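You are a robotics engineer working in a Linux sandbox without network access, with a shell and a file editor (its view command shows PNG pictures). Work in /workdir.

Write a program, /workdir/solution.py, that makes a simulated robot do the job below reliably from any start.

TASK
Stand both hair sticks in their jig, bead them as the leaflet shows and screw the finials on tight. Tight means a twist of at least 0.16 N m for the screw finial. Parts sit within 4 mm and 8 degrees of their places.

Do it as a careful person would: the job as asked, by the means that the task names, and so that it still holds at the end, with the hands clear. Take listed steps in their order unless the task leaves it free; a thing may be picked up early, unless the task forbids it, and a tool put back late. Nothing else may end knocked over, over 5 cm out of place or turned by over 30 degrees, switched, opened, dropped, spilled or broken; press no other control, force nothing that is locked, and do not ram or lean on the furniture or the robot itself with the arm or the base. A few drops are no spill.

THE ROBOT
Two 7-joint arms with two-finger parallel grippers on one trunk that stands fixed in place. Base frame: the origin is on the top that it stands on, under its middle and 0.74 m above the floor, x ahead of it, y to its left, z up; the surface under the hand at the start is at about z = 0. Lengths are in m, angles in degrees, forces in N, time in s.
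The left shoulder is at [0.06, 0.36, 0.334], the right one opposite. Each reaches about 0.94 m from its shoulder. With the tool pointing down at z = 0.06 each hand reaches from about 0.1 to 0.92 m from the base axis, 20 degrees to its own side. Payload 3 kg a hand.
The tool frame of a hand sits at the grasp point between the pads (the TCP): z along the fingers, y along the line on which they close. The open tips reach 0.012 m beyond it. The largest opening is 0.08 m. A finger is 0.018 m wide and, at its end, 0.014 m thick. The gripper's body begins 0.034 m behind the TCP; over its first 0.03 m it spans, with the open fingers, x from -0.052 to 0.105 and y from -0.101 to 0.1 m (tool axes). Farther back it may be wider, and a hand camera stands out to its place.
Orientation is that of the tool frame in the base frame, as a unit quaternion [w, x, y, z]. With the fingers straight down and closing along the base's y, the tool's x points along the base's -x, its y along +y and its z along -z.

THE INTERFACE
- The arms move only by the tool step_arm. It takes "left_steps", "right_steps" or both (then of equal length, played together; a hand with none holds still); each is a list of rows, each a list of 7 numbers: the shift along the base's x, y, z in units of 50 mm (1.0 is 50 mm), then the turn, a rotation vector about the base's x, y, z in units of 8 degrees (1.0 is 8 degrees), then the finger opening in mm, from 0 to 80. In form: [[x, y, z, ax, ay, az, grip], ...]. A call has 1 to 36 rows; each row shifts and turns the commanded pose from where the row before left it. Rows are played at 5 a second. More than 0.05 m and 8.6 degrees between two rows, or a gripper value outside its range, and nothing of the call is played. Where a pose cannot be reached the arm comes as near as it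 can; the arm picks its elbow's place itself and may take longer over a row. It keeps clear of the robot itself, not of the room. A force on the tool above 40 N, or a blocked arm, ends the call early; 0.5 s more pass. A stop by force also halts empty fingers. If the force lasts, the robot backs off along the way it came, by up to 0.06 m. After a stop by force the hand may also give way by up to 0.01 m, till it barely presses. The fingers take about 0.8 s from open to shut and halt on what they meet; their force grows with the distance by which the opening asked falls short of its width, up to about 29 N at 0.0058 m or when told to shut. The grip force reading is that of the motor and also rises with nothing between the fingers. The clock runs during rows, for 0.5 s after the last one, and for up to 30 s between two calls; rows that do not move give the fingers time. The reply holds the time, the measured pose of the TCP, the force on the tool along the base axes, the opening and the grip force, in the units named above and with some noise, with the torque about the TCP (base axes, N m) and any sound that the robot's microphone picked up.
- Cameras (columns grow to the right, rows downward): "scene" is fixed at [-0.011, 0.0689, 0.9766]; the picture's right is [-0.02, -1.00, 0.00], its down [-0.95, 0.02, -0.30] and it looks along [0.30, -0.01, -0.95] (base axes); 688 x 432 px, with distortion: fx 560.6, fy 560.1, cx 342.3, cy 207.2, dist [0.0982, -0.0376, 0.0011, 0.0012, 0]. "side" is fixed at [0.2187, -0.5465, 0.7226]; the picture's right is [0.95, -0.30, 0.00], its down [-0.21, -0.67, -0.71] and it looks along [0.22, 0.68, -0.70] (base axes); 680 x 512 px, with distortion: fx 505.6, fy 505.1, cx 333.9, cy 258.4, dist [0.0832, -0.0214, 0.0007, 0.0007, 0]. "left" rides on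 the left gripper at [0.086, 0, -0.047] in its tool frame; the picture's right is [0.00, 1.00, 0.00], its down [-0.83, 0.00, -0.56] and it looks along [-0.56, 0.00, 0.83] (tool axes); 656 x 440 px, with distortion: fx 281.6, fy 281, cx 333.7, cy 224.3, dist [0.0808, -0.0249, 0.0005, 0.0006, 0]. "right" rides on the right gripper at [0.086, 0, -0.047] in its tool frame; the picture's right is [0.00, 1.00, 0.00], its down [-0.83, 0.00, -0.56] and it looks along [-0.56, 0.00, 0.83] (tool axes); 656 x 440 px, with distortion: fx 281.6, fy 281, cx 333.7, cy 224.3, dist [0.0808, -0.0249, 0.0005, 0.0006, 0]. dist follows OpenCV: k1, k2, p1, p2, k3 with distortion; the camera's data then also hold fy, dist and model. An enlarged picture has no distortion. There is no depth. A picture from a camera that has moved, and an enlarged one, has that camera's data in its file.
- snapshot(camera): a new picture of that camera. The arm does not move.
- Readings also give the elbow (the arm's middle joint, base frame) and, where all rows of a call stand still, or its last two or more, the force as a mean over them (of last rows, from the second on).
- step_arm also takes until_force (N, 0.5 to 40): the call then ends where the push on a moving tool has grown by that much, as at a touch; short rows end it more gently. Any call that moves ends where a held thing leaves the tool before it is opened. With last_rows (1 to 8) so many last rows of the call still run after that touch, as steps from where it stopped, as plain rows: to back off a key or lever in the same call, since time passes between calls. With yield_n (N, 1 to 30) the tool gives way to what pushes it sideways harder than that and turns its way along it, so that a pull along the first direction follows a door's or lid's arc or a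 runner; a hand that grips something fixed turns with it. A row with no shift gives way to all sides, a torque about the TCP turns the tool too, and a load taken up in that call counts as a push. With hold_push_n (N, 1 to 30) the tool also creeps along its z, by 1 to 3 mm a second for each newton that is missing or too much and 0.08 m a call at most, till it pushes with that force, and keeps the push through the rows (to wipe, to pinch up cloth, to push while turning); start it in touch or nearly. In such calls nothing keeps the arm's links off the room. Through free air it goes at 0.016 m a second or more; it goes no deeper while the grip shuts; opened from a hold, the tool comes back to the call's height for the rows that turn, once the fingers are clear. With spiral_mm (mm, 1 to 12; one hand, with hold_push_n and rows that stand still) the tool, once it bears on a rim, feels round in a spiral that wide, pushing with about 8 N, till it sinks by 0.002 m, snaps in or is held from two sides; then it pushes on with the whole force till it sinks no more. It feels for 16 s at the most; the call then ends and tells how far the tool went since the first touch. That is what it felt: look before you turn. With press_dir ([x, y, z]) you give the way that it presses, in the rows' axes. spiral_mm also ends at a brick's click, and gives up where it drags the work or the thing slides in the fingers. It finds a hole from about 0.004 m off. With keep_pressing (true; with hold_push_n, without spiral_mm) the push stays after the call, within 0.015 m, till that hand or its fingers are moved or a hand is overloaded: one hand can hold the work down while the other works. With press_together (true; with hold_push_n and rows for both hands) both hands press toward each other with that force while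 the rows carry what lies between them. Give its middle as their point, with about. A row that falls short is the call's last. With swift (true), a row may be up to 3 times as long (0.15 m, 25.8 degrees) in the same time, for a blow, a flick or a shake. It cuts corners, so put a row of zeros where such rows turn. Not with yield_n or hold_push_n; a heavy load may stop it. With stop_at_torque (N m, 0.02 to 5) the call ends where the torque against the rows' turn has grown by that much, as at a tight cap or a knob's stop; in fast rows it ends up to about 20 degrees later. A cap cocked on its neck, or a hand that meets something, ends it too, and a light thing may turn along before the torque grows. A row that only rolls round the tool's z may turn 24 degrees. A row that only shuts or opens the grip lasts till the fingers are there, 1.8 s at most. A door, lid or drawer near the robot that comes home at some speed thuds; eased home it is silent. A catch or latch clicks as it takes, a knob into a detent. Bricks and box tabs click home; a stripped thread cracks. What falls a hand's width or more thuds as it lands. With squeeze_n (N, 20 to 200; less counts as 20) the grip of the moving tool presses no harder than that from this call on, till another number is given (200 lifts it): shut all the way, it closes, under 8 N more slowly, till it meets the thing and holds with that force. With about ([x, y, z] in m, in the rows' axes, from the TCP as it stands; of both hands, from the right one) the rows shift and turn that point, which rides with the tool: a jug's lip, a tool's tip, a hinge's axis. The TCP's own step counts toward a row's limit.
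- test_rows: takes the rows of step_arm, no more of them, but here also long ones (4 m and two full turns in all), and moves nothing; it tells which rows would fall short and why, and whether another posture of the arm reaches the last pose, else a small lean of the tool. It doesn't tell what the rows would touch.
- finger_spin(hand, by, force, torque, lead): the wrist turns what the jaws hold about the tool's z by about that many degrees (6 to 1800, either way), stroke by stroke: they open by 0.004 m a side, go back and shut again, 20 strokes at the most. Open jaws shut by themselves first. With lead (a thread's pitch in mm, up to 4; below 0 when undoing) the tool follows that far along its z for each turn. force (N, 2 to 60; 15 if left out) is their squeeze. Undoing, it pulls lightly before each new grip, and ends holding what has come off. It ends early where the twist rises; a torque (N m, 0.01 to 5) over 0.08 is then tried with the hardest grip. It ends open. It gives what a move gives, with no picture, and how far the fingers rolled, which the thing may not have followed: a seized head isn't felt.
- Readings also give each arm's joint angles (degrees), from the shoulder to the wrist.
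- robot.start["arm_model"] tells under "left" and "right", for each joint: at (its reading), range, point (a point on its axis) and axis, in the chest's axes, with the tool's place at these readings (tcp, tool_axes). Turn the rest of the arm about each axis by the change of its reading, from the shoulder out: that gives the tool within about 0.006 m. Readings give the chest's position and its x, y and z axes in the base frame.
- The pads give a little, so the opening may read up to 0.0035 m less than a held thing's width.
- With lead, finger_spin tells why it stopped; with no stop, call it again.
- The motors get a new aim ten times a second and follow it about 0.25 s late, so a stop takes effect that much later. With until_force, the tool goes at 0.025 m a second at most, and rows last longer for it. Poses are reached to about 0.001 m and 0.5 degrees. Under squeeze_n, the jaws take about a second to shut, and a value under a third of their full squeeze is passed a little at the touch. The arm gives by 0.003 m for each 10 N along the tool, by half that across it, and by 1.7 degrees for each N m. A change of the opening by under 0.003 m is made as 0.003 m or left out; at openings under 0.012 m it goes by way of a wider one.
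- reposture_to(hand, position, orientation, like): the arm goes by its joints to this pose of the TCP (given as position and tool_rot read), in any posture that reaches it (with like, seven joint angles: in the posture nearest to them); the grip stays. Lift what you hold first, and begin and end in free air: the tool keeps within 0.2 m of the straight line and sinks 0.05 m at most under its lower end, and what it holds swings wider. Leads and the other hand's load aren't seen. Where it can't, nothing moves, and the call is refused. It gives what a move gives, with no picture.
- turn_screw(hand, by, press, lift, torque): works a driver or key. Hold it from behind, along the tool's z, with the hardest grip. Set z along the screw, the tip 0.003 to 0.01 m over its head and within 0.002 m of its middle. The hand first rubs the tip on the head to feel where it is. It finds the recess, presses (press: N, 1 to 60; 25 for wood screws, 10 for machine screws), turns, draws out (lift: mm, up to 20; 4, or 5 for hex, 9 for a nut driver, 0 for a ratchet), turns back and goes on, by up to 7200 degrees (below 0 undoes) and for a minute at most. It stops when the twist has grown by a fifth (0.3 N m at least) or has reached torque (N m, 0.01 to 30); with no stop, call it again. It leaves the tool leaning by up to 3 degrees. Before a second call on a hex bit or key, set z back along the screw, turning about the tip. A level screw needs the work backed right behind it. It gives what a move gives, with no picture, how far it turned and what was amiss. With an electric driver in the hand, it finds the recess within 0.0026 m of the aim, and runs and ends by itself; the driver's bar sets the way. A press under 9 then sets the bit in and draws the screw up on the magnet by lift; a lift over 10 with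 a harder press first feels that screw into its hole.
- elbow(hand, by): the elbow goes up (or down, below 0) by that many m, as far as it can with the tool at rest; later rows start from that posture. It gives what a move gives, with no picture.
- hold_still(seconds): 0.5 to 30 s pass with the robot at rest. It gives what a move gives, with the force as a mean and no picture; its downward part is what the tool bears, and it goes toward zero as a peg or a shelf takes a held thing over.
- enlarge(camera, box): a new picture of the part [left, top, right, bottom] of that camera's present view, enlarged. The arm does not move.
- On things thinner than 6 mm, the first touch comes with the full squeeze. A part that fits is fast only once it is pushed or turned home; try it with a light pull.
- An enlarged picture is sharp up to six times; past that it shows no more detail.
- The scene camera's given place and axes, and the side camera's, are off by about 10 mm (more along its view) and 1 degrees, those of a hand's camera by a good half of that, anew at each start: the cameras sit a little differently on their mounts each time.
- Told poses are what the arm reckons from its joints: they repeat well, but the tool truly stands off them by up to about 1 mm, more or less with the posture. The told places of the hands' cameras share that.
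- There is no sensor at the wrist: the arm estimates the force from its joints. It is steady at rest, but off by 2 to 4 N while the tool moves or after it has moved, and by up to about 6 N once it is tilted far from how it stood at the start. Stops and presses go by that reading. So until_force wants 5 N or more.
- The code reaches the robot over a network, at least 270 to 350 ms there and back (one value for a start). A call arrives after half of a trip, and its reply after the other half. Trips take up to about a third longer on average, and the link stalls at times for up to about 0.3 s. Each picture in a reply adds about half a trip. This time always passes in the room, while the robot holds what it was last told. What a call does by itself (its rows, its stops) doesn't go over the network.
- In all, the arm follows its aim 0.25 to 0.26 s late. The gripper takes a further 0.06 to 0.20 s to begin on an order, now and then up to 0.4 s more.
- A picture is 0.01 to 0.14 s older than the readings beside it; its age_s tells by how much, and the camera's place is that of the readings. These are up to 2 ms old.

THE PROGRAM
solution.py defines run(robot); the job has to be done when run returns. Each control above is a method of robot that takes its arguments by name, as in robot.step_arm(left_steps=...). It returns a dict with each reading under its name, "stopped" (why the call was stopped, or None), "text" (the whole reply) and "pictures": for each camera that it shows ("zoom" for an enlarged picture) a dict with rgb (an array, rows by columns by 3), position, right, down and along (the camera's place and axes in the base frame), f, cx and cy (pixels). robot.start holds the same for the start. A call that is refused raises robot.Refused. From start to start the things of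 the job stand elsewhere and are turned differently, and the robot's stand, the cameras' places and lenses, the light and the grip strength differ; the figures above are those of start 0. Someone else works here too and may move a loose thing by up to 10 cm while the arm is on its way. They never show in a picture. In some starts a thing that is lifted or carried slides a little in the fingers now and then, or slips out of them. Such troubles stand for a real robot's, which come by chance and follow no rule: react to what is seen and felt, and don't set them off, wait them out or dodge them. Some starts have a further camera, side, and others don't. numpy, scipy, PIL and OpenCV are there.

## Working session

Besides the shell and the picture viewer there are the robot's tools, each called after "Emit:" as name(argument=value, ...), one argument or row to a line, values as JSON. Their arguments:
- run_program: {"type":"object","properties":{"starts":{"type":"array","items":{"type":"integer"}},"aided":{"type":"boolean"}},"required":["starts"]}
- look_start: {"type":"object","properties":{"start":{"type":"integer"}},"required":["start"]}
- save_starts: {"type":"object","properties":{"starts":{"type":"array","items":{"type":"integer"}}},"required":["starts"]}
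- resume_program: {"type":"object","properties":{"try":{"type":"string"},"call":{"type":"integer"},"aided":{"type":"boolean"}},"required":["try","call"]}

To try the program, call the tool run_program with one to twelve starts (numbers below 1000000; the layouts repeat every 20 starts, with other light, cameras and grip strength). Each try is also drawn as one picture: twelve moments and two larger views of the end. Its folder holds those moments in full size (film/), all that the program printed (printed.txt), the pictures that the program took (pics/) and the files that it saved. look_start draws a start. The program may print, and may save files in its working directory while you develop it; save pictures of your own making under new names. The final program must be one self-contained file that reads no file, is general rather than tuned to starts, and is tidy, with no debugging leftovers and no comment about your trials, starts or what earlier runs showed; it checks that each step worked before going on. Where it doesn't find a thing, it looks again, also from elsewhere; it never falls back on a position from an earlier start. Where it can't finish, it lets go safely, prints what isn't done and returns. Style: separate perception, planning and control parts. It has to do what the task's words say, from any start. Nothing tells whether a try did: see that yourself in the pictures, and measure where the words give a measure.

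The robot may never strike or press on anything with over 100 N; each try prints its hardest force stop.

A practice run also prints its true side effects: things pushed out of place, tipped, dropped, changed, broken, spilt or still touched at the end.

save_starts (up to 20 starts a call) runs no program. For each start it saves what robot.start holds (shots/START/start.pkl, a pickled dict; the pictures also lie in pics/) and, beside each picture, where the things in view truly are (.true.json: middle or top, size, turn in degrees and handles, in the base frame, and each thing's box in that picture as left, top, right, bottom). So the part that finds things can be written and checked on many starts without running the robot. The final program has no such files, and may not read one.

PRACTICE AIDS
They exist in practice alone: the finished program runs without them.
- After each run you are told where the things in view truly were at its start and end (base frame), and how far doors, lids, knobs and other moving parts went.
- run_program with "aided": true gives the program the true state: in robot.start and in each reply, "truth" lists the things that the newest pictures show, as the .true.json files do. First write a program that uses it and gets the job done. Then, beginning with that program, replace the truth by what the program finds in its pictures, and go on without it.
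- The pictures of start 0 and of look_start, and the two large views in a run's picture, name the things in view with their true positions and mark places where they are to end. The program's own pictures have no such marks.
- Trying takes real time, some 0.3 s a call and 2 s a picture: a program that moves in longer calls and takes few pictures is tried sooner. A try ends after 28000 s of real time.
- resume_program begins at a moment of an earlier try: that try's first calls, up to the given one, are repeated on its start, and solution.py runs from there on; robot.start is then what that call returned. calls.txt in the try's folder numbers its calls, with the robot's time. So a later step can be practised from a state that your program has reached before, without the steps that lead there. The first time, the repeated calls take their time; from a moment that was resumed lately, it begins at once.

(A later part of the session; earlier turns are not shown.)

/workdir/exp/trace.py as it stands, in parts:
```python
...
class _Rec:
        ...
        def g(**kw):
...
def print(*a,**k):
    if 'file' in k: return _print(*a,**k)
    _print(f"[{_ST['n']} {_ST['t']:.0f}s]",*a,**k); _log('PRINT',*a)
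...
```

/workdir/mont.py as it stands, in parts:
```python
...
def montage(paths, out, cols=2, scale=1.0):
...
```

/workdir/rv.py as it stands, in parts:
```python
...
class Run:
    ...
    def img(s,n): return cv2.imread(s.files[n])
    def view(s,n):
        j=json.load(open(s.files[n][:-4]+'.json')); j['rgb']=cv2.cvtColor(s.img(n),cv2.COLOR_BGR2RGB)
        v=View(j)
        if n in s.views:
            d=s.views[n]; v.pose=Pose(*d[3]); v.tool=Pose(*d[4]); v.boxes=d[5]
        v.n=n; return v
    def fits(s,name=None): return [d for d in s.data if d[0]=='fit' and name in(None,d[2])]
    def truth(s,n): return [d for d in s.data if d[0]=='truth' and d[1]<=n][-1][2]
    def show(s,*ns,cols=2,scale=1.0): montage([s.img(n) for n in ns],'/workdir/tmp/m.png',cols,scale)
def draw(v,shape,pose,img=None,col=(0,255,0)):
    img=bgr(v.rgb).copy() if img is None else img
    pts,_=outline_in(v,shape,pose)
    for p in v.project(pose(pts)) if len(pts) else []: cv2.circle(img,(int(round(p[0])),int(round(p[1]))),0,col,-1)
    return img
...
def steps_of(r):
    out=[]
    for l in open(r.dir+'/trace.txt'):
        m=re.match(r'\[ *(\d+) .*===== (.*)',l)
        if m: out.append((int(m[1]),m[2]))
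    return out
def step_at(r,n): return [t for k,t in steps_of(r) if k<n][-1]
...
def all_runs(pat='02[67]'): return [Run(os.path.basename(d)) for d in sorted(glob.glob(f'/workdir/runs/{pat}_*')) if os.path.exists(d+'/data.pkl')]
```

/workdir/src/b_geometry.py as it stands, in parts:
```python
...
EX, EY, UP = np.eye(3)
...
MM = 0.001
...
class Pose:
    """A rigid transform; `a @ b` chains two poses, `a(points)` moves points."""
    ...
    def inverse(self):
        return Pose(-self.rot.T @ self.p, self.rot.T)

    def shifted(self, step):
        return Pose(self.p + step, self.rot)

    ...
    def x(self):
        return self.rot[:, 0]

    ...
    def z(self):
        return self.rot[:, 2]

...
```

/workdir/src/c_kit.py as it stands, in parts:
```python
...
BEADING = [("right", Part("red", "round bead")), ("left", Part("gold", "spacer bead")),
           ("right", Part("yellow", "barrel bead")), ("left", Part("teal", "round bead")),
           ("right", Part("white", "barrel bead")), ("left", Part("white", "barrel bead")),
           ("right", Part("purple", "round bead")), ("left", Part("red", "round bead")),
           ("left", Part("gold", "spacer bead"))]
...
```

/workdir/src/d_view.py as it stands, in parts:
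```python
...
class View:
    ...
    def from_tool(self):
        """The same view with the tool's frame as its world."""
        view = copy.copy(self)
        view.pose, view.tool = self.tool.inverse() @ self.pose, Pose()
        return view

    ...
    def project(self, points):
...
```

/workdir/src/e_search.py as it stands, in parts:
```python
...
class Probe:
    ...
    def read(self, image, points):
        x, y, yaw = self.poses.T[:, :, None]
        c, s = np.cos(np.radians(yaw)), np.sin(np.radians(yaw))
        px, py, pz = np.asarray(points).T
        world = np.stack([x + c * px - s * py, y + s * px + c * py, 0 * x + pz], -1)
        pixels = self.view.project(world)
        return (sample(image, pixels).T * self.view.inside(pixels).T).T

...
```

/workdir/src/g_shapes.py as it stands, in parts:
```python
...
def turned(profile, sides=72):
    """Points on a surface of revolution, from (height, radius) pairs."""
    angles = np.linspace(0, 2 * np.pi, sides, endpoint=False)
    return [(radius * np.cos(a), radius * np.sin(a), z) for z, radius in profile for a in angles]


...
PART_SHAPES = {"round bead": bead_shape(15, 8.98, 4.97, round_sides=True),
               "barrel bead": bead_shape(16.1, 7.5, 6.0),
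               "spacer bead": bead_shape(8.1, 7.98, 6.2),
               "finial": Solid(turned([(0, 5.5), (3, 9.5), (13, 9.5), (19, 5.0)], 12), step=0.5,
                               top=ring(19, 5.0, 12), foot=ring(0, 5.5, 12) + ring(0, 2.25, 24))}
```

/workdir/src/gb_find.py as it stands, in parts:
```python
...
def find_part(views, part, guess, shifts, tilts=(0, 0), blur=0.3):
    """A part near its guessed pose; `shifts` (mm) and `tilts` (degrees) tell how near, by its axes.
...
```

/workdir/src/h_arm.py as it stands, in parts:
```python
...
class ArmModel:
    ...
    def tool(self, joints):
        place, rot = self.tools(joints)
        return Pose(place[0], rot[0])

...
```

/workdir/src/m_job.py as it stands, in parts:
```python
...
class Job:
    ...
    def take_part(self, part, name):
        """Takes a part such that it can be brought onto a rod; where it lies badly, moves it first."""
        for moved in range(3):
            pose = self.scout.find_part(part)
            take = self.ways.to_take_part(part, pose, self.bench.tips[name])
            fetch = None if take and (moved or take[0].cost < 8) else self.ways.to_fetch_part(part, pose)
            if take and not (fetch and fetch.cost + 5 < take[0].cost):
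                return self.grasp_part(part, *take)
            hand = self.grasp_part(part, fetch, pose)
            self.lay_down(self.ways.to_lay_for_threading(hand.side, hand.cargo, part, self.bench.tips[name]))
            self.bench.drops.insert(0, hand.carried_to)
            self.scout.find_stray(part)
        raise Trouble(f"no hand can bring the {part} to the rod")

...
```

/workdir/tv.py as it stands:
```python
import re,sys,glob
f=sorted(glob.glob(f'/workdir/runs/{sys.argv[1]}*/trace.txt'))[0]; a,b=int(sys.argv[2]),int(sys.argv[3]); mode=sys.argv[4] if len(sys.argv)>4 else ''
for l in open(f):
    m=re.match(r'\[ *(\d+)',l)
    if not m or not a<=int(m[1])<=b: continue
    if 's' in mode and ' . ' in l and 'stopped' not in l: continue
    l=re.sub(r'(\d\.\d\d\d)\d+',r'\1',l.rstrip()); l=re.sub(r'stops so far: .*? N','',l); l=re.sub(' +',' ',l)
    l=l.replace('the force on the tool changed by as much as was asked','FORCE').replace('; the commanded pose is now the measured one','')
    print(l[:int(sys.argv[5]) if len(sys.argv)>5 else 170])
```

```bash
cd /workdir && python3 - <<'E'
exec(open('rv.py').read())
ims=[]
for r in all_runs('028'):
    for l in open(r.dir+'/trace.txt'):
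        m=re.match(r'\[ *(\d+) .*PRINT lifted (\w+) (\w+)',l)
        if m:
            n=int(m[1]); fits=[f for f in r.fits('find_part') if f[1]==n]
            print(r.dir[-3:],n,m[2],m[3],[(f[4][0][:8],round(f[7],2)) for f in fits])
            im=r.img(n).copy(); cv2.putText(im,f'{r.dir[-3:]} {n} {m[2]} {m[3]}',(5,30),0,1,(0,0,255),2); ims.append(im)
montage(ims[:15],'tmp/m.png',5,0.5)
montage(ims[15:],'tmp/m2.png',5,0.5)
E
```

```text
101 327 right True [('purple r', 0.72), ('white ba', 0.0), ('yellow b', 0.0), ('red roun', 0.57)]
101 446 left False [('gold spa', 0.0), ('red roun', 0.0), ('white ba', 0.0), ('teal rou', 0.0), ('gold spa', 0.0)]
104 423 right True [('purple r', 0.57), ('white ba', 0.0), ('yellow b', 0.0), ('red roun', 0.56)]
104 549 left False [('gold spa', 0.0), ('red roun', 0.0), ('white ba', 0.0), ('teal rou', 0.0), ('gold spa', 0.0)]
106 386 right False [('purple r', 0.0), ('white ba', 0.26), ('yellow b', 0.0), ('red roun', 0.0)]
106 395 right False [('purple r', 0.0), ('white ba', 0.28), ('yellow b', 0.0), ('red roun', 0.0)]
106 404 right False [('purple r', 0.0), ('white ba', 0.24), ('yellow b', 0.0), ('red roun', 0.0)]
106 413 right False [('purple r', 0.0), ('white ba', 0.23), ('yellow b', 0.0), ('red roun', 0.0)]
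106 422 right False [('purple r', 0.0), ('white ba', 0.25), ('yellow b', 0.0), ('red roun', 0.0)]
106 431 right True [('purple r', 0.91), ('white ba', 0.65), ('yellow b', 0.53), ('red roun', 0.6)]
106 613 left False [('gold spa', 0.23), ('red roun', 0.0), ('white ba', 0.0), ('teal rou', 0.0), ('gold spa', 0.0)]
110 321 right True [('purple r', 0.67), ('white ba', 0.0), ('yellow b', 0.0), ('red roun', 0.54)]
110 415 left False [('gold spa', 0.0), ('red roun', 0.0), ('white ba', 0.0), ('teal rou', 0.0), ('gold spa', 0.0)]
t80 326 right True [('purple r', 0.79), ('white ba', 0.52), ('yellow b', 0.0), ('red roun', 0.61)]
t80 455 left False [('gold spa', 0.0), ('red roun', 0.0), ('white ba', 0.0), ('teal rou', 0.0), ('gold spa', 0.0)]
t83 323 right True [('purple r', 0.66), ('white ba', 0.0), ('yellow b', 0.0), ('red roun', 0.51)]
t83 405 left False [('gold spa', 0.0), ('red roun', 0.0), ('white ba', 0.0), ('teal rou', 0.0), ('gold spa', 0.0)]
t87 326 right True [('purple r', 0.75), ('white ba', 0.51), ('yellow b', 0.0), ('red roun', 0.59)]
t87 445 left False [('gold spa', 0.0), ('red roun', 0.0), ('white ba', 0.0), ('teal rou', 0.0), ('gold spa', 0.0)]
t88 320 right True [('purple r', 0.62), ('white ba', 0.0), ('yellow b', 0.0), ('red roun', 0.59)]
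t88 406 left False [('gold spa', 0.0), ('red roun', 0.0), ('white ba', 0.0), ('teal rou', 0.0), ('gold spa', 0.0)]
t89 321 right True [('purple r', 0.37), ('white ba', 0.53), ('yellow b', 0.0), ('red roun', 0.61)]
t89 407 left True [('gold spa', 0.74), ('red roun', 0.58), ('white ba', 0.0), ('teal rou', 0.63), ('gold spa', 0.0)]
t91 323 right True [('purple r', 0.65), ('white ba', 0.0), ('yellow b', 0.0), ('red roun', 0.62)]
t91 425 left False [('gold spa', 0.0), ('red roun', 0.0), ('white ba', 0.0), ('teal rou', 0.0), ('gold spa', 0.0)]
t92 480 right True [('purple r', 0.74), ('white ba', 0.57), ('yellow b', 0.62), ('red roun', 0.61)]
t92 679 left False [('gold spa', 0.21), ('red roun', 0.0), ('white ba', 0.0), ('teal rou', 0.0), ('gold spa', 0.0)]
t95 327 right False [('purple r', 0.64), ('white ba', 0.0), ('yellow b', 0.0), ('red roun', 0.0)]
```

View /workdir/tmp/m.png

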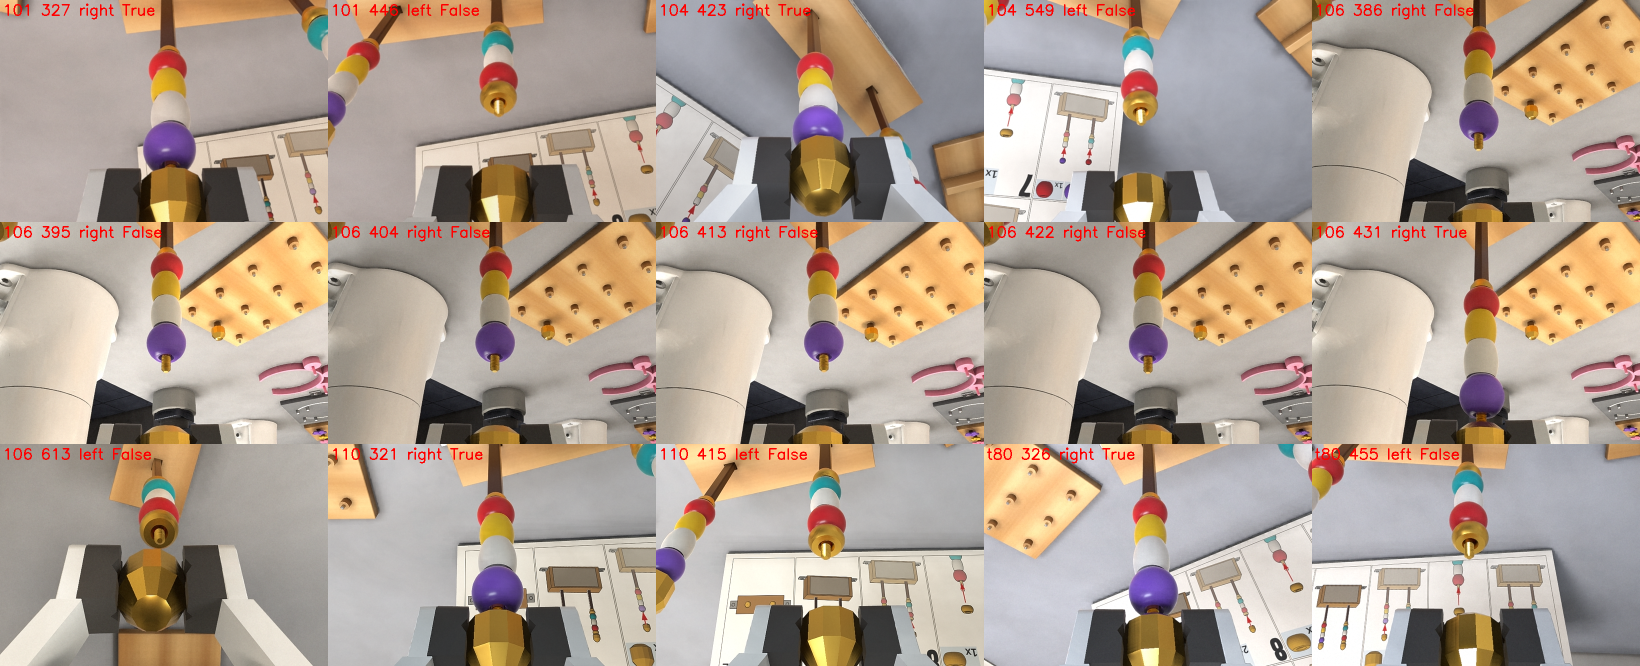

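```bash
cd /workdir && python3 - <<'E'
exec(open('rv.py').read())
for r in all_runs('028'):
    for l in open(r.dir+'/trace.txt'):
        m=re.match(r'\[ *(\d+) .*PRINT lifted (\w+) (\w+)',l)
        if m:
            n=int(m[1]); fits=[f for f in r.fits('find_part') if f[1]==n]
            v=r.view(n); beads=[p for nm,p in BEADING if nm==m[2]][::-1]
            feet=[Pose(*f[5][0]) for f in fits]
            up=[find_part([v],b,f,(3,3,2)).support for b,f in zip(beads,feet)]
            dn=[find_part([v],b,f.shifted(-UP*.025),(3,3,2)).support for b,f in zip(beads,feet)]
            print(r.dir[-3:],n,m[2],m[3],'up',np.round(up,2),'down',np.round(dn,2),' sum %.2f %.2f'%(sum(up),sum(dn)))
E
python3 tv.py 028_start106 368 434 s 200
```

```text
101 327 right True up [0.72 0.   0.   0.57] down [0. 0. 0. 0.]  sum 1.29 0.00
101 446 left False up [0. 0. 0. 0. 0.] down [0.85 0.68 0.   0.61 0.  ]  sum 0.00 2.14
104 423 right True up [0.57 0.   0.   0.56] down [0.   0.45 0.38 0.  ]  sum 1.13 0.83
104 549 left False up [0. 0. 0. 0. 0.] down [0.84 0.73 0.   0.59 0.  ]  sum 0.00 2.16
106 386 right False up [0.   0.26 0.   0.  ] down [0.88 0.6  0.   0.66]  sum 0.26 2.13
106 395 right False up [0.   0.28 0.   0.  ] down [0.88 0.6  0.   0.67]  sum 0.28 2.15
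106 404 right False up [0.   0.24 0.   0.  ] down [0.9  0.56 0.   0.63]  sum 0.24 2.10
106 413 right False up [0.   0.23 0.   0.  ] down [0.9  0.54 0.   0.66]  sum 0.23 2.09
106 422 right False up [0.   0.25 0.   0.  ] down [0.87 0.54 0.   0.64]  sum 0.25 2.04
106 431 right True up [0.91 0.65 0.53 0.6 ] down [0. 0. 0. 0.]  sum 2.69 0.00
106 613 left False up [0.23 0.   0.   0.   0.  ] down [0.89 0.   0.   0.   0.  ]  sum 0.23 0.89
110 321 right True up [0.67 0.   0.   0.54] down [0.   0.   0.22 0.  ]  sum 1.22 0.22
110 415 left False up [0. 0. 0. 0. 0.] down [0.87 0.64 0.   0.   0.  ]  sum 0.00 1.51
t80 326 right True up [0.79 0.52 0.   0.61] down [0. 0. 0. 0.]  sum 1.92 0.00
t80 455 left False up [0. 0. 0. 0. 0.] down [0.87 0.69 0.   0.65 0.  ]  sum 0.00 2.21
t83 323 right True up [0.66 0.   0.   0.51] down [0.   0.57 0.3  0.  ]  sum 1.18 0.87
t83 405 left False up [0. 0. 0. 0. 0.] down [0.91 0.7  0.   0.66 0.  ]  sum 0.00 2.27
t87 326 right True up [0.75 0.51 0.   0.59] down [0. 0. 0. 0.]  sum 1.84 0.00
t87 445 left False up [0. 0. 0. 0. 0.] down [0.86 0.62 0.   0.67 0.  ]  sum 0.00 2.15
t88 320 right True up [0.62 0.   0.   0.59] down [0.  0.  0.3 0. ]  sum 1.21 0.30
t88 406 left False up [0. 0. 0. 0. 0.] down [0.87 0.57 0.   0.   0.  ]  sum 0.00 1.44
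t89 321 right True up [0.37 0.53 0.   0.61] down [0. 0. 0. 0.]  sum 1.51 0.00
t89 407 left True up [0.74 0.58 0.   0.63 0.  ] down [0. 0. 0. 0. 0.]  sum 1.95 0.00
t91 323 right True up [0.65 0.   0.   0.62] down [0.   0.   0.27 0.  ]  sum 1.27 0.27
t91 425 left False up [0. 0. 0. 0. 0.] down [0.9  0.63 0.   0.65 0.  ]  sum 0.00 2.18
t92 480 right True up [0.74 0.57 0.62 0.61] down [0. 0. 0. 0.]  sum 2.53 0.00
t92 679 left False up [0.21 0.   0.   0.   0.  ] down [0.93 0.   0.   0.   0.  ]  sum 0.21 0.93
t95 327 right False up [0.64 0.   0.   0.  ] down [0.   0.59 0.31 0.  ]  sum 0.64 0.90
[370 718.9] find_part_again gold finial [370] sup 0.95 p (372.6 210.5 20.5) z [0. 0. 1.] yaw 15.0 0.1s
[373 725.7] to_screw left way left cost 3.16 n 6 p (265.1 454.4 231.2) z [-0.2 -0.29 -0.93] j [ 14. -57. -50. 168. -27. 78. -127.] 1.2s
[381 737.6] find_rod_tip purple round bead [379, 381] sup 0.72 p (286.2 440.2 195.3) z [0. 0. 1.] yaw 0.0 0.5s
[382 737.6] find_held_part gold finial [382] sup 0.67 p (1.8 -0.1 11.7) z [-0.355 -0. -0.935] yaw 168.5 0.2s
[384 742.9] . l step _sor2/set_on_rod (287.6 442.3 205.8) g17.9 F [-2.0, -0.2, 0.0] Mz 0.18 gf 43.6 stopped in row 4 (left hand): FORCE; the commanded pose now lies on the row's line, as far along as 
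[386 744.4] PRINT lifted right False
[390 748.8] find_rod_tip purple round bead [388, 390] sup 0.94 p (285.6 439.9 195.3) z [0. 0. 1.] yaw 0.0 0.4s
[391 748.8] find_held_part gold finial [391] sup 0.66 p (1.9 -0.0 11.6) z [-0.355 0. -0.935] yaw 172.9 0.2s
[393 754.1] . l step _sor2/set_on_rod (287.2 441.8 205.6) g17.9 F [1.2, -1.1, 1.0] Mz -0.05 gf 43.7 stopped in row 4 (left hand): FORCE; the commanded pose now lies on the row's line, as far along as 
[395 755.5] PRINT lifted right False
[399 760.1] find_rod_tip purple round bead [397, 399] sup 0.91 p (285.2 439.6 195.2) z [0. 0. 1.] yaw 0.0 0.4s
[400 760.1] find_held_part gold finial [400] sup 0.66 p (1.7 -0.1 11.7) z [-0.355 -0. -0.935] yaw 168.1 0.2s
[402 765.5] . l step _sor2/set_on_rod (288.1 441.8 205.5) g17.9 F [-0.9, -1.6, 0.2] Mz -0.07 gf 44.3 stopped in row 4 (left hand): FORCE; the commanded pose now lies on the row's line, as far along as
[404 767.0] PRINT lifted right False
[408 771.2] find_rod_tip purple round bead [406, 408] sup 0.98 p (285.5 439.9 195.1) z [0. 0. 1.] yaw 0.0 0.5s
[409 771.2] find_held_part gold finial [409] sup 0.65 p (1.7 -0.1 11.7) z [-0.355 -0. -0.935] yaw 168.4 0.2s
[411 776.6] . l step _sor2/set_on_rod (285.3 441.5 205.5) g17.9 F [0.7, -1.5, 1.8] Mz 0.01 gf 44.4 stopped in row 5 (left hand): FORCE; the commanded pose now lies on the row's line, as far along as t
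[413 778.1] PRINT lifted right False
[417 782.4] find_rod_tip purple round bead [415, 417] sup 0.97 p (286.7 439.9 195.4) z [0. 0. 1.] yaw 0.0 0.5s
[418 782.4] find_held_part gold finial [418] sup 0.59 p (1.6 -0.1 11.8) z [-0.355 0. -0.935] yaw 175.6 0.2s
[420 787.8] . l step _sor2/set_on_rod (288.5 444.2 205.6) g17.9 F [-0.8, -1.0, 1.3] Mz -0.08 gf 43.7 stopped in row 5 (left hand): FORCE; the commanded pose now lies on the row's line, as far along as
[422 789.4] PRINT lifted right False
[426 794.0] find_rod_tip purple round bead [424, 426] sup 0.74 p (285.4 439.9 195.4) z [0. 0. 1.] yaw 0.0 0.4s
[427 794.0] find_held_part gold finial [427] sup 0.64 p (2.5 0.1 11.1) z [-0.355 0. -0.935] yaw 173.2 0.2s
[429 799.7] . l step _sor2/set_on_rod (286.1 439.8 202.4) g17.9 F [0.1, -1.7, 0.4] Mz -0.14 gf 43.6 stopped in row 6 (left hand): FORCE; the commanded pose now lies on the row's line, as far along as 
[431 801.1] PRINT lifted right True
[432 805.0] . l step _sor2/set_on_rod (286.2 440.2 202.6) g17.9 F [-0.9, -1.0, 2.0] Mz -0.06 gf 44.7 stopped in row 11 (left hand): FORCE; the commanded pose now lies on the row's line, as far along a
[434 809.1] let_go 0.010 0.0s
```

```bash
cd /workdir && python3 - <<'E'
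exec(open('rv.py').read())
r=Run('028_start106')
ims=[]
for f in r.fits('find_held_part'):
    if 'finial' in f[4][0]:
        v=r.view(f[3][0]).from_tool(); p=Pose(*f[6])
        print(f[1],np.round(p.p*1000,1),np.round(p.z,3),round(f[7],2),'guess',np.round(f[5][0][0]*1000,1),np.round(f[5][0][1][:,2],3))
        if f[1] in (382,427) or f[1]>600: ims.append(draw(v,PART_SHAPES['finial'],p))
ims.append(r.img(431))
montage(ims[:6],'tmp/m.png',3,1.0)
E
cat src/g_shapes.py | sed -n 1,129p; sed -n 1,77p src/c_kit.py
```

```text
382 [ 1.8 -0.1 11.7] [-0.355 -0.    -0.935] 0.67 guess [ 3.6 -0.  10.7] [-0.355  0.    -0.935]
391 [ 1.9 -0.  11.6] [-0.355  0.    -0.935] 0.66 guess [ 1.8 -0.1 11.7] [-0.355 -0.    -0.935]
400 [ 1.7 -0.1 11.7] [-0.355 -0.    -0.935] 0.66 guess [ 1.9 -0.  11.6] [-0.355  0.    -0.935]
409 [ 1.7 -0.1 11.7] [-0.355 -0.    -0.935] 0.65 guess [ 1.7 -0.1 11.7] [-0.355 -0.    -0.935]
418 [ 1.6 -0.1 11.8] [-0.355  0.    -0.935] 0.59 guess [ 1.7 -0.1 11.7] [-0.355 -0.    -0.935]
427 [ 2.5  0.1 11.1] [-0.355  0.    -0.935] 0.64 guess [ 1.6 -0.1 11.8] [-0.355  0.    -0.935]
609 [-5.7  0.   9.4] [ 0.468  0.    -0.884] 0.84 guess [-5.7  0.1  9.6] [ 0.468  0.001 -0.884]
618 [-5.7  0.   9.4] [ 0.468  0.    -0.884] 0.88 guess [-5.7  0.   9.4] [ 0.468  0.    -0.884]


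# ======================================================================================
# Perception: the shapes that are fitted
# ======================================================================================

class Wire:
    """Straight edges, given in mm by their two ends, that show from wherever they are looked at."""

    def __init__(self, edges, step=0.8):
        points, tangents = [], []
        for first, last in np.array(edges, float):
            count = int(np.linalg.norm(last - first) / step) + 1
            points += list(np.linspace(first, last, 2 * count + 1)[1::2] * MM)
            tangents += [unit(last - first)] * count
        self.points, self.tangents = np.array(points), np.array(tangents)

    def outline(self, eye):
        return self.points, self.tangents


class Solid:
    """A body made of convex pieces, each given in mm by points on its surface.

    `top` and `foot` are edges on its end faces, which show only where the face does. Nothing shows
    under the height `lowest`.
    """

    def __init__(self, *pieces, step=1.0, top=(), foot=(), lowest=-np.inf):
        self.pieces = [np.array(piece, float) * MM for piece in pieces]
        self.step, self.lowest = step * MM, lowest * MM
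        self.faces = [(normal, Wire(edges)) for normal, edges in ((UP, top), (-UP, foot)) if edges]

    def outline(self, eye):
        facing = turn_onto(np.concatenate(self.pieces).mean(0) - eye, UP)

        def flattened(points):
            local = (points - eye) @ facing.T
            return np.float32(1000 * local[:, :2] / np.maximum(local[:, 2:], 1e-3))

        loops = [piece[cv2.convexHull(flattened(piece), returnPoints=False)[:, 0]] for piece in self.pieces]
        found = [wire.outline(eye) for normal, wire in self.faces if unit(eye - wire.points[0]) @ normal > 0.2]
        for loop in loops:
            sides = np.roll(loop, -1, 0) - loop
            lengths = np.linalg.norm(sides, axis=1)
            marks = np.arange(self.step / 2, lengths.sum(), self.step)
            side = np.searchsorted(np.cumsum(lengths), marks)
            tangents = unit(sides[side])
            points = loop[side] + tangents * (marks - np.cumsum(lengths)[side] + lengths[side])[:, None]
            free = points[:, 2] > self.lowest
            for other in loops:
                if other is not loop:
                    border = flattened(other)
                    free &= [cv2.pointPolygonTest(border, tuple(map(float, spot)), True) < -2
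                             for spot in flattened(points)]
            found.append((points[free], tangents[free]))
        return tuple(np.concatenate(column) for column in zip(*found))


def turned(profile, sides=72):
    """Points on a surface of revolution, from (height, radius) pairs."""
    angles = np.linspace(0, 2 * np.pi, sides, endpoint=False)
    return [(radius * np.cos(a), radius * np.sin(a), z) for z, radius in profile for a in angles]


# The edges of a finger's dark pad that the hand camera sees; y counts outward from its face.
PAD_EDGES = np.array([[(6.67, 1.05, 10.23), (7.29, 8.02, 9.93)], [(8.80, 9.44, -5.46), (8.69, 9.51, 6.53)],
                      [(-8.75, 1.00, -6.48), (-8.81, 7.01, -6.60)], [(-8.85, 0.06, -5.84), (-8.76, -0.03, -0.54)],
                      [(-8.92, 0.04, 5.00), (-8.70, 0.04, 7.49)], [(-6.04, 0.08, 10.93), (-3.07, 0.06, 11.19)]])


def pads(opening, fingers=(-1, 1)):
    """The pads in the tool's frame, at an opening in mm."""
    return Wire(np.concatenate([(PAD_EDGES + (0, opening / 2, 0)) * (1, finger, 1) for finger in fingers]))


def hand_boxes(opening):
    """Corners (tool frame) of boxes round the parts of the hand that can hide things from its camera."""
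    half = opening / 2
    finger = [((-9, half + 0.5, -7), (9, half + 15, 11.5)), ((-10.5, half + 7, -40), (10.5, half + 27, -6))]
    boxes = [np.array(box) * (1, side, 1) for box in finger for side in (-1, 1)]
    return np.array(boxes + [((-31, -100, -90), (31, 100, -38))]) * MM


def ring(height, radius, sides=36):
    corners = np.array(turned([(height, radius)], sides))
    return list(zip(corners, np.roll(corners, -1, 0)))


def rectangle(x, length, width, z, corner=0.0):
    """The four sides of a level rectangle, each cut short by `corner` at its ends."""
    a, b = length / 2, width / 2
    return ([[(x - a + corner, y, z), (x + a - corner, y, z)] for y in (-b, b)]
            + [[(x + end, corner - b, z), (x + end, b - corner, z)] for end in (-a, a)])


def blade_section(height, width):
    corner = np.array([(np.cos(a), np.sin(a)) for a in np.radians([0, 30, 60, 90])]) * 0.6
    return [(i * (width / 2 - 0.6 + x), j * (1.9 + y), height) for x, y in corner for i in (-1, 1) for j in (-1, 1)]


def bead_shape(height, waist, end, round_sides=False):
    """A bead standing on its foot: radius at its waist and at its ends, and the rims of its end faces."""
    levels = np.linspace(-1, 1, 21)
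    radii = np.sqrt(waist ** 2 - (levels * height / 2) ** 2) if round_sides else waist - (waist - end) * levels ** 2
    top, foot = (ring(z, 3.46) + ([] if round_sides else ring(z, end)) for z in (height, 0))
    return Solid(turned(zip((levels + 1) * height / 2, radii)), step=0.5, top=top, foot=foot)


def rod_shape(length):
    """The free end of a rod, from its tip down."""
    profile = (-length / MM - 5, 2.0), (-1.2, 2.0), (0, 1.0)
    return Solid(turned(profile, 32), step=0.3, top=ring(0, 1.0, 18), lowest=-length / MM)


BLADE = blade_section(0, 3.0) + blade_section(14, 7.8) + blade_section(109, 7.8)
COLLAR = turned([(109, 4.5), (112, 5.75), (115, 6.0)], 48)
ROD = turned([(115, 2.0), (182.8, 2.0), (184, 1.0)], 32)
STICK_SHAPE = Solid(BLADE, COLLAR, ROD)
EDGEWISE_SHAPE = Solid(np.array(BLADE)[:, [1, 0, 2]], COLLAR, ROD)
STOOD_SHAPE = Solid(blade_section(56, 7.8) + blade_section(109, 7.8), COLLAR, ROD)
BLADE_SHAPE = Solid(BLADE, COLLAR, step=0.7)
JIG_SHAPE = Wire(rectangle(0, 149.55, 55.7, 0, 3) + rectangle(-40, 9.37, 6.3, 0, 1) + rectangle(40, 9.37, 6.3, 0, 1), 1.5)
SLOT_SHAPE = Wire(rectangle(0, 9.37, 6.3, 0, 1), 0.3)
PART_SHAPES = {"round bead": bead_shape(15, 8.98, 4.97, round_sides=True),
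               "barrel bead": bead_shape(16.1, 7.5, 6.0),
               "spacer bead": bead_shape(8.1, 7.98, 6.2),
               "finial": Solid(turned([(0, 5.5), (3, 9.5), (13, 9.5), (19, 5.0)], 12), step=0.5,
                               top=ring(19, 5.0, 12), foot=ring(0, 5.5, 12) + ring(0, 2.25, 24))}


# ======================================================================================
# The kit: sizes of its parts and the order that the leaflet gives
# ======================================================================================

# Jig frame: origin in the middle of its top, x along the block toward the robot's left.
JIG_LENGTH, JIG_WIDTH, JIG_HEIGHT = 150 * MM, 56 * MM, 66 * MM
SLOT_PITCH, SLOT_DEPTH = 80 * MM, 55 * MM
SLOTS = {"right": Pose(-EX * SLOT_PITCH / 2), "left": Pose(EX * SLOT_PITCH / 2)}

# Bead board frame: y along its longer side.
BOARD_WIDTH, BOARD_LENGTH, BOARD_HEIGHT = 150 * MM, 190 * MM, 12 * MM
PEG_HEIGHT, PIN_HEIGHT = 20 * MM, 25 * MM
PEGS = np.array([(x, y, 0) for x in (-50, 0, 50) for y in (-72, -24, 24, 72)]) * MM + UP * PEG_HEIGHT

# Stick rest frame: x along the sticks, toward their rods.
REST_LENGTH, REST_WIDTH, REST_HEIGHT = 150 * MM, 100 * MM, 8 * MM
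RAILS, RAIL_WIDTH, RAIL_HEIGHT = (-56 * MM, 24 * MM), 10 * MM, 22 * MM

FLAT_TOPS = {"jig": (JIG_LENGTH, JIG_WIDTH, JIG_HEIGHT), "board": (BOARD_WIDTH, BOARD_LENGTH, BOARD_HEIGHT),
             "rest": (REST_LENGTH, REST_WIDTH, REST_HEIGHT)}

# Stick frame: z from the blade's tip to the rod's end, x across the blade's width.
STICK_LENGTH, COLLAR_TOP = 184 * MM, 115 * MM
STICK_MIDDLE = UP * STICK_LENGTH / 2
TIGHT = 0.16

# Leaflet frame: origin in the middle of its front foot line, x to the reader's right.
LEAFLET_WIDTH, LEAFLET_DEPTH, LEAFLET_HEIGHT, LEAFLET_LEAN = 0.42, 0.195, 0.265, 30.0

# Height and width of each kind of part; its frame has z along the bore, from its foot.
PART_SIZES = {"round bead": (15 * MM, 18 * MM), "barrel bead": (16 * MM, 15 * MM),
              "spacer bead": (8 * MM, 16 * MM), "finial": (20 * MM, 19 * MM)}

# Log red over green and log blue over green.
COLOURS = {"red": (1.1, 0.0), "teal": (-0.9, 0.0), "purple": (0.33, 0.64), "white": (0.04, -0.06),
           "yellow": (0.22, -1.25), "gold": (0.28, -0.85), "wood": (0.24, -0.38)}


@dataclass(frozen=True)
class Part:
    colour: str
    kind: str

    def __str__(self):
        return f"{self.colour} {self.kind}"

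    @property
    def height(self):
        return PART_SIZES[self.kind][0]

    @property
    def width(self):
        return PART_SIZES[self.kind][1]

    @property
    def middle(self):
        return UP * (8 * MM if self.kind == "finial" else self.height / 2)

    def unlike(self, chroma):
        """How far colours are from the part's own; under 1 is near. A strong colour may show stronger."""
        own = np.array(COLOURS[self.colour])
        if self.colour not in ("white", "gold"):
            own = own * np.clip(chroma @ own / (own @ own), 1, 1.7)[..., None]
        return np.linalg.norm((chroma - own) / (0.25 + 0.25 * abs(own)), axis=-1)


FINIAL = Part("gold", "finial")

# The leaflet's steps 3 to 7: which stick gets which bead, from the collar up.
BEADING = [("right", Part("red", "round bead")), ("left", Part("gold", "spacer bead")),
           ("right", Part("yellow", "barrel bead")), ("left", Part("teal", "round bead")),
           ("right", Part("white", "barrel bead")), ("left", Part("white", "barrel bead")),
           ("right", Part("purple", "round bead")), ("left", Part("red", "round bead")),
           ("left", Part("gold", "spacer bead"))]
PARTS = list(dict.fromkeys([part for _, part in BEADING] + [FINIAL]))
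```

View /workdir/tmp/m.png

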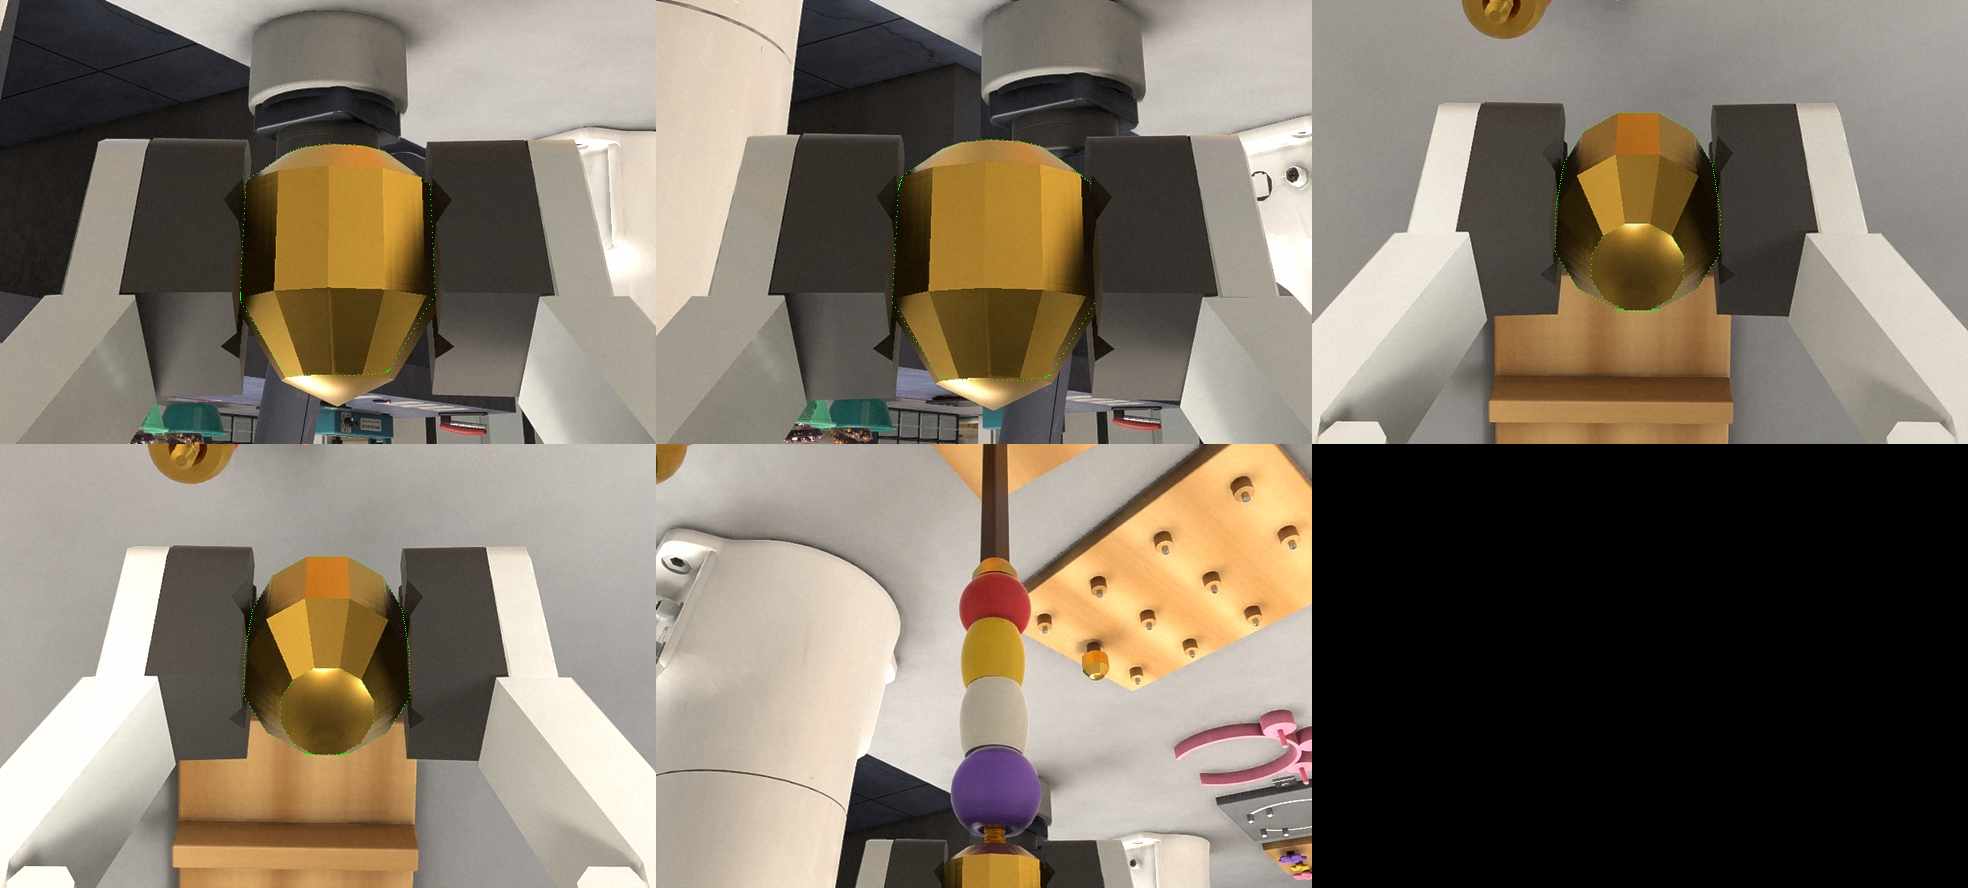

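```bash
cd /workdir && python3 - <<'E'
exec(open('rv.py').read())
r=Run('028_start106')
for n in (382,427,431,609):
    t=r.truth(n); 
    print(n,[ (x['name'],x.get('middle'),x.get('size')) for x in t if 'finial' in x['name']])
    v=r.view(n); print(np.round(v.tool.p*1000,1))
print([d[1] for d in r.data if d[0]=='truth'][-60:])
E
```

```text
382 [('screw finial', None, [0.019, 0.019, 0.02]), ('screw finial', None, [0.019, 0.019, 0.02])]
[305.9 425.4 230.6]
427 [('screw finial', None, [0.019, 0.019, 0.02]), ('screw finial', None, [0.019, 0.019, 0.02])]
[265.4 453.7 231.1]
431 [('screw finial', None, [0.019, 0.019, 0.02]), ('screw finial', None, [0.019, 0.019, 0.02])]
[286.  439.3 227.2]
609 [('screw finial', None, [0.019, 0.019, 0.02]), ('screw finial', None, [0.019, 0.019, 0.02])]
[259.8 519.4 244.3]
[691, 692, 693, 694, 695, 696, 697, 698, 699, 700, 701, 702, 703, 704, 705, 706, 707, 708, 709, 710, 711, 712, 713, 714, 715, 716, 717, 718, 719, 720, 721, 722, 723, 724, 725, 726, 727, 728, 729, 730, 731, 732, 733, 734, 735, 736, 737, 738, 739, 740, 741, 742, 743, 744, 745, 746, 747, 748, 749, 750]
```

```bash
cd /workdir && python3 - <<'E'
exec(open('rv.py').read())
r=Run('028_start106')
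print([x for x in r.truth(382) if 'finial' in x['name']])
# truth of held finial in the tool frame against the fit and the guess, for all runs
for r in all_runs('02[678]'):
    for f in r.fits('find_held_part'):
        if 'finial' in f[4][0]:
            n=f[3][0]; v=r.view(n); p=Pose(*f[6]); g=Pose(*f[5][0])
            ts=[np.array(x.get('center') or x.get('position') or x.get('top')) for x in r.truth(n) if 'finial' in x['name']]
            t=min(ts,key=lambda t:np.linalg.norm(t-v.tool.p)); t=v.tool.inverse()(t)
            c=UP*.010
            print(r.dir[-12:],n,'zx %.2f'%p.z[0],'sup %.2f'%f[7],'fit-true',np.round((p(c)-t)*1000,1),'guess-true',np.round((g(c)-t)*1000,1))
E
```

```text
[{'name': 'screw finial', 'centre': [0.221, 0.221, 0.03], 'size': [0.019, 0.019, 0.02], 'yaw': 105.0, 'tilt': 0, 'foot_top_z': [0.02, 0.04]}, {'name': 'screw finial', 'centre': [0.306, 0.426, 0.229], 'size': [0.019, 0.019, 0.02], 'yaw': 180.0, 'tilt': 0, 'foot_top_z': [0.219, 0.239]}]Traceback (most recent call last):
  File "<stdin>", line 10, in <module>
  File "<stdin>", line 10, in <lambda>
TypeError: unsupported operand type(s) for -: 'NoneType' and 'float'
```

```bash
cd /workdir && python3 - <<'E'
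exec(open('rv.py').read())
for r in all_runs('02[78]'):
    seen=set()
    for f in r.fits('find_held_part'):
        if 'finial' in f[4][0]:
            n=f[3][0]; v=r.view(n); p=Pose(*f[6]); g=Pose(*f[5][0])
            key=step_at(r,n)
            if key in seen: continue
            seen.add(key)
            ts=[np.array(x['centre']) for x in r.truth(n) if 'finial' in x['name']]
            t=min(ts,key=lambda t:np.linalg.norm(t-v.tool.p)); t=v.tool.inverse()(t)
            c=UP*.010
            print(r.dir[-12:],n,'zx %.2f'%p.z[0],'sup %.2f'%f[7],'fit-true',np.round((p(c)-t)*1000,1),'guess-true',np.round((g(c)-t)*1000,1),'fit-guess',np.round((p(c)-g(c))*1000,1))
E
```

```text
/027_start80 316 zx -0.00 sup 0.79 fit-true [0.6 0.5 0.2] guess-true [0.1 0.3 1.2] fit-guess [ 0.5  0.2 -1. ]
/027_start80 436 zx 0.00 sup 0.78 fit-true [ 0.8  0.7 -0.5] guess-true [0.4 0.9 0.4] fit-guess [ 0.4 -0.2 -0.9]
/027_start83 310 zx -0.00 sup 0.68 fit-true [ 0.8  0.2 -0.6] guess-true [ 0.6  0.2 -0.1] fit-guess [ 0.2  0.  -0.4]
/027_start83 410 zx 0.21 sup 0.83 fit-true [ 0.6 -0.1 -0.9] guess-true [ 1.1  0.4 -0.8] fit-guess [-0.5 -0.5 -0.1]
/027_start86 381 zx 0.34 sup 0.85 fit-true [ 0.5 -0.9 -1.4] guess-true [-0.9 -0.9 -0.3] fit-guess [ 1.4  0.  -1.1]
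/027_start86 534 zx -0.31 sup 0.78 fit-true [ 0.1  0.4 -1. ] guess-true [ 0.1  0.3 -0.2] fit-guess [ 0.   0.1 -0.8]
/027_start87 337 zx 0.00 sup 0.85 fit-true [-0.3  0.1 -1.2] guess-true [-0.6  0.4 -0.8] fit-guess [ 0.3 -0.3 -0.4]
/027_start88 307 zx -0.00 sup 0.71 fit-true [-0.5 -0.8 -1.2] guess-true [-1.2 -0.3 -1.1] fit-guess [ 0.7 -0.5 -0.1]
/027_start91 315 zx 0.00 sup 0.82 fit-true [ 0.4  0.2 -0.9] guess-true [ 0.1 -0.2 -0.3] fit-guess [ 0.2  0.5 -0.7]
/027_start92 1165 zx -0.37 sup 0.67 fit-true [-0.5  0.7 -0.5] guess-true [ 0.4  0.6 -1.2] fit-guess [-0.9  0.1  0.7]
/027_start92 1360 zx 0.20 sup 0.81 fit-true [-0.   0.1 -1.1] guess-true [-0.3  0.4  0.2] fit-guess [ 0.2 -0.2 -1.3]
/027_start94 315 zx -0.00 sup 0.80 fit-true [-0.1 -0.7 -1.2] guess-true [-0.1 -0.2 -1.6] fit-guess [-0.  -0.5  0.4]
/027_start94 409 zx -0.00 sup 0.83 fit-true [-0.7 -0.9 -1.1] guess-true [ 0.  -1.6 -1.4] fit-guess [-0.7  0.7  0.3]
/027_start95 558 zx 0.00 sup 0.72 fit-true [ 0.9  1.  -0.6] guess-true [ 0.5  1.4 -0.1] fit-guess [ 0.4 -0.4 -0.5]
/027_start95 664 zx 0.21 sup 0.85 fit-true [-0.2  0.3 -0.6] guess-true [-0.2  1.  -1.9] fit-guess [ 0.  -0.7  1.3]
/027_start98 317 zx -0.00 sup 0.76 fit-true [ 1.3  0.2 -1. ] guess-true [ 0.6  0.3 -0. ] fit-guess [ 0.7 -0.1 -1. ]
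/027_start98 436 zx 0.00 sup 0.72 fit-true [ 0.   0.3 -0.8] guess-true [ 0.5  0.1 -0.8] fit-guess [-0.4  0.2 -0. ]
/027_start99 316 zx 0.21 sup 0.64 fit-true [-0.3  0.7 -1.1] guess-true [-1.5  0.9 -0.9] fit-guess [ 1.2 -0.2 -0.1]
/027_start99 415 zx -0.00 sup 0.84 fit-true [ 0.2 -0.6 -1.1] guess-true [ 0.2 -0.3 -0.6] fit-guess [ 0.  -0.4 -0.5]
028_start101 323 zx 0.00 sup 0.83 fit-true [-0.1  0.5 -1.2] guess-true [-0.   0.5 -1.9] fit-guess [-0.  -0.   0.6]
028_start101 442 zx -0.00 sup 0.86 fit-true [-0.2 -0.4 -1.3] guess-true [-0.1 -0.3 -1.2] fit-guess [-0.1 -0.1 -0.1]
028_start104 419 zx 0.21 sup 0.84 fit-true [ 0.5 -0.3 -2. ] guess-true [-0.4 -0.7 -1.3] fit-guess [ 0.9  0.4 -0.7]
028_start104 545 zx -0.14 sup 0.75 fit-true [-0.1  0.1 -1.8] guess-true [-1.1  0.1 -0.8] fit-guess [ 1.  0. -1.]
028_start106 382 zx -0.36 sup 0.67 fit-true [-2.9  0.2  1. ] guess-true [-1.1  0.3 -0. ] fit-guess [-1.8 -0.1  1. ]
028_start106 609 zx 0.47 sup 0.84 fit-true [ 0.6  0.3 -1.2] guess-true [ 0.5  0.4 -1.1] fit-guess [ 0.  -0.1 -0.2]
028_start110 317 zx -0.00 sup 0.80 fit-true [-0.2  0.6 -1.2] guess-true [-1.1  1.   1.1] fit-guess [ 0.9 -0.4 -2.2]
028_start110 411 zx -0.00 sup 0.80 fit-true [ 0.8  0.2 -1.1] guess-true [ 0.   0.  -0.6] fit-guess [ 0.8  0.2 -0.5]
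/028_start80 322 zx -0.00 sup 0.79 fit-true [0.4 0.4 0.4] guess-true [0.1 0.9 1.3] fit-guess [ 0.3 -0.5 -0.9]
/028_start80 451 zx 0.00 sup 0.81 fit-true [ 0.4  0.7 -0.7] guess-true [0.3 0.7 0.4] fit-guess [ 0.1 -0.  -1. ]
/028_start83 319 zx 0.21 sup 0.78 fit-true [-0.1  0.2 -1.8] guess-true [-0.   0.5 -1.8] fit-guess [-0.1 -0.3  0. ]
/028_start83 401 zx 0.00 sup 0.78 fit-true [ 0.3  0.1 -1. ] guess-true [-0.   0.4 -0.2] fit-guess [ 0.4 -0.3 -0.7]
/028_start87 322 zx -0.00 sup 0.78 fit-true [-0.5 -0.3 -0.9] guess-true [-1.2 -0.3  0.8] fit-guess [ 0.7  0.1 -1.6]
/028_start87 441 zx 0.00 sup 0.91 fit-true [-0.1 -0.3 -0.8] guess-true [-0.2  0.  -0.3] fit-guess [ 0.  -0.3 -0.5]
/028_start88 316 zx 0.00 sup 0.76 fit-true [-0.1  0.1 -0.8] guess-true [-0.1  0.4 -1. ] fit-guess [-0.  -0.4  0.3]
/028_start88 402 zx -0.00 sup 0.75 fit-true [-0.4  0.  -0.7] guess-true [-0.6 -0.5 -0.3] fit-guess [ 0.2  0.5 -0.4]
/028_start89 317 zx 0.00 sup 0.74 fit-true [-1.4 -0.5 -1.4] guess-true [-2.1 -0.7 -0.8] fit-guess [ 0.8  0.2 -0.6]
/028_start89 403 zx -0.00 sup 0.71 fit-true [-0.9  0.1 -1.8] guess-true [-1.4 -0.2 -1.7] fit-guess [ 0.5  0.3 -0.1]
/028_start91 319 zx -0.00 sup 0.88 fit-true [ 0.4 -0.4 -0.9] guess-true [-0.1 -0.8 -0.6] fit-guess [ 0.5  0.3 -0.3]
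/028_start91 421 zx -0.00 sup 0.85 fit-true [ 0.4  0.6 -1.3] guess-true [ 0.7  1.  -1.3] fit-guess [-0.3 -0.4  0.1]
/028_start92 476 zx -0.36 sup 0.69 fit-true [ 0.2  0.6 -1.6] guess-true [ 0.7  0.6 -1.8] fit-guess [-0.5  0.   0.1]
/028_start92 675 zx 0.34 sup 0.84 fit-true [ 1.   0.3 -0.9] guess-true [0.9 0.5 0.6] fit-guess [ 0.1 -0.2 -1.5]
/028_start95 323 zx 0.21 sup 0.78 fit-true [-0.2  0.7 -0.2] guess-true [-0.7  0.5  0.5] fit-guess [ 0.6  0.2 -0.7]
```

```bash
cd /workdir && cat > tmp/finshape.py <<'E'
exec(open('rv.py').read())
cases=[]
for r in all_runs('02[678]'):
    seen=set()
    for f in r.fits('find_held_part'):
        if 'finial' in f[4][0]:
            n=f[3][0]; key=step_at(r,n); p=Pose(*f[6])
            if key in seen and p.z[0]>-0.25: continue
            seen.add(key); v=r.view(n)
            try: ts=[np.array(x['centre']) for x in r.truth(n) if 'finial' in x['name']]
            except IndexError: continue
            t=min(ts,key=lambda t:np.linalg.norm(t-v.tool.p)); t=v.tool.inverse()(t)
            cases.append((r.dir[-12:],n,v,p,Pose(*f[5][0]),t))
print(len(cases))
E
python3 - <<'E'
exec(open('/workdir/tmp/finshape.py').read())
side=[c for c in cases if c[3].z[0]<-0.25]
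print([(c[0],c[1]) for c in side])
ims=[]
for c in [side[0],side[1],side[-1]]+[c for c in side if '106' in c[0]][:1]:
    v=c[2].from_tool(); im=draw(v,PART_SHAPES['finial'],c[3])
    for z in (20,21,22,23):
        q=v.project(c[3](UP*z*MM)); cv2.circle(im,(int(round(q[0])),int(round(q[1]))),1,(255,0,0),-1)
    for z,rr in ((3,9.5),(13,9.5)):
        for q in v.project(c[3](np.array(turned([(z,rr)],12))*MM)): cv2.circle(im,(int(round(q[0])),int(round(q[1]))),1,(0,0,255),-1)
    ims.append(cv2.resize(im[90:430,170:500],None,fx=2,fy=2))
montage(ims,'tmp/m.png',2,1.0)
E
```

```text
73
[('/026_start66', 576), ('/026_start66', 818), ('/027_start83', 523), ('/027_start86', 534), ('/027_start87', 477), ('/027_start87', 525), ('/027_start87', 574), ('/027_start88', 500), ('/027_start88', 555), ('/027_start88', 610), ('/027_start92', 1165), ('028_start106', 382), ('028_start106', 391), ('028_start106', 400), ('028_start106', 409), ('028_start106', 418), ('028_start106', 427), ('/028_start92', 476)]
```

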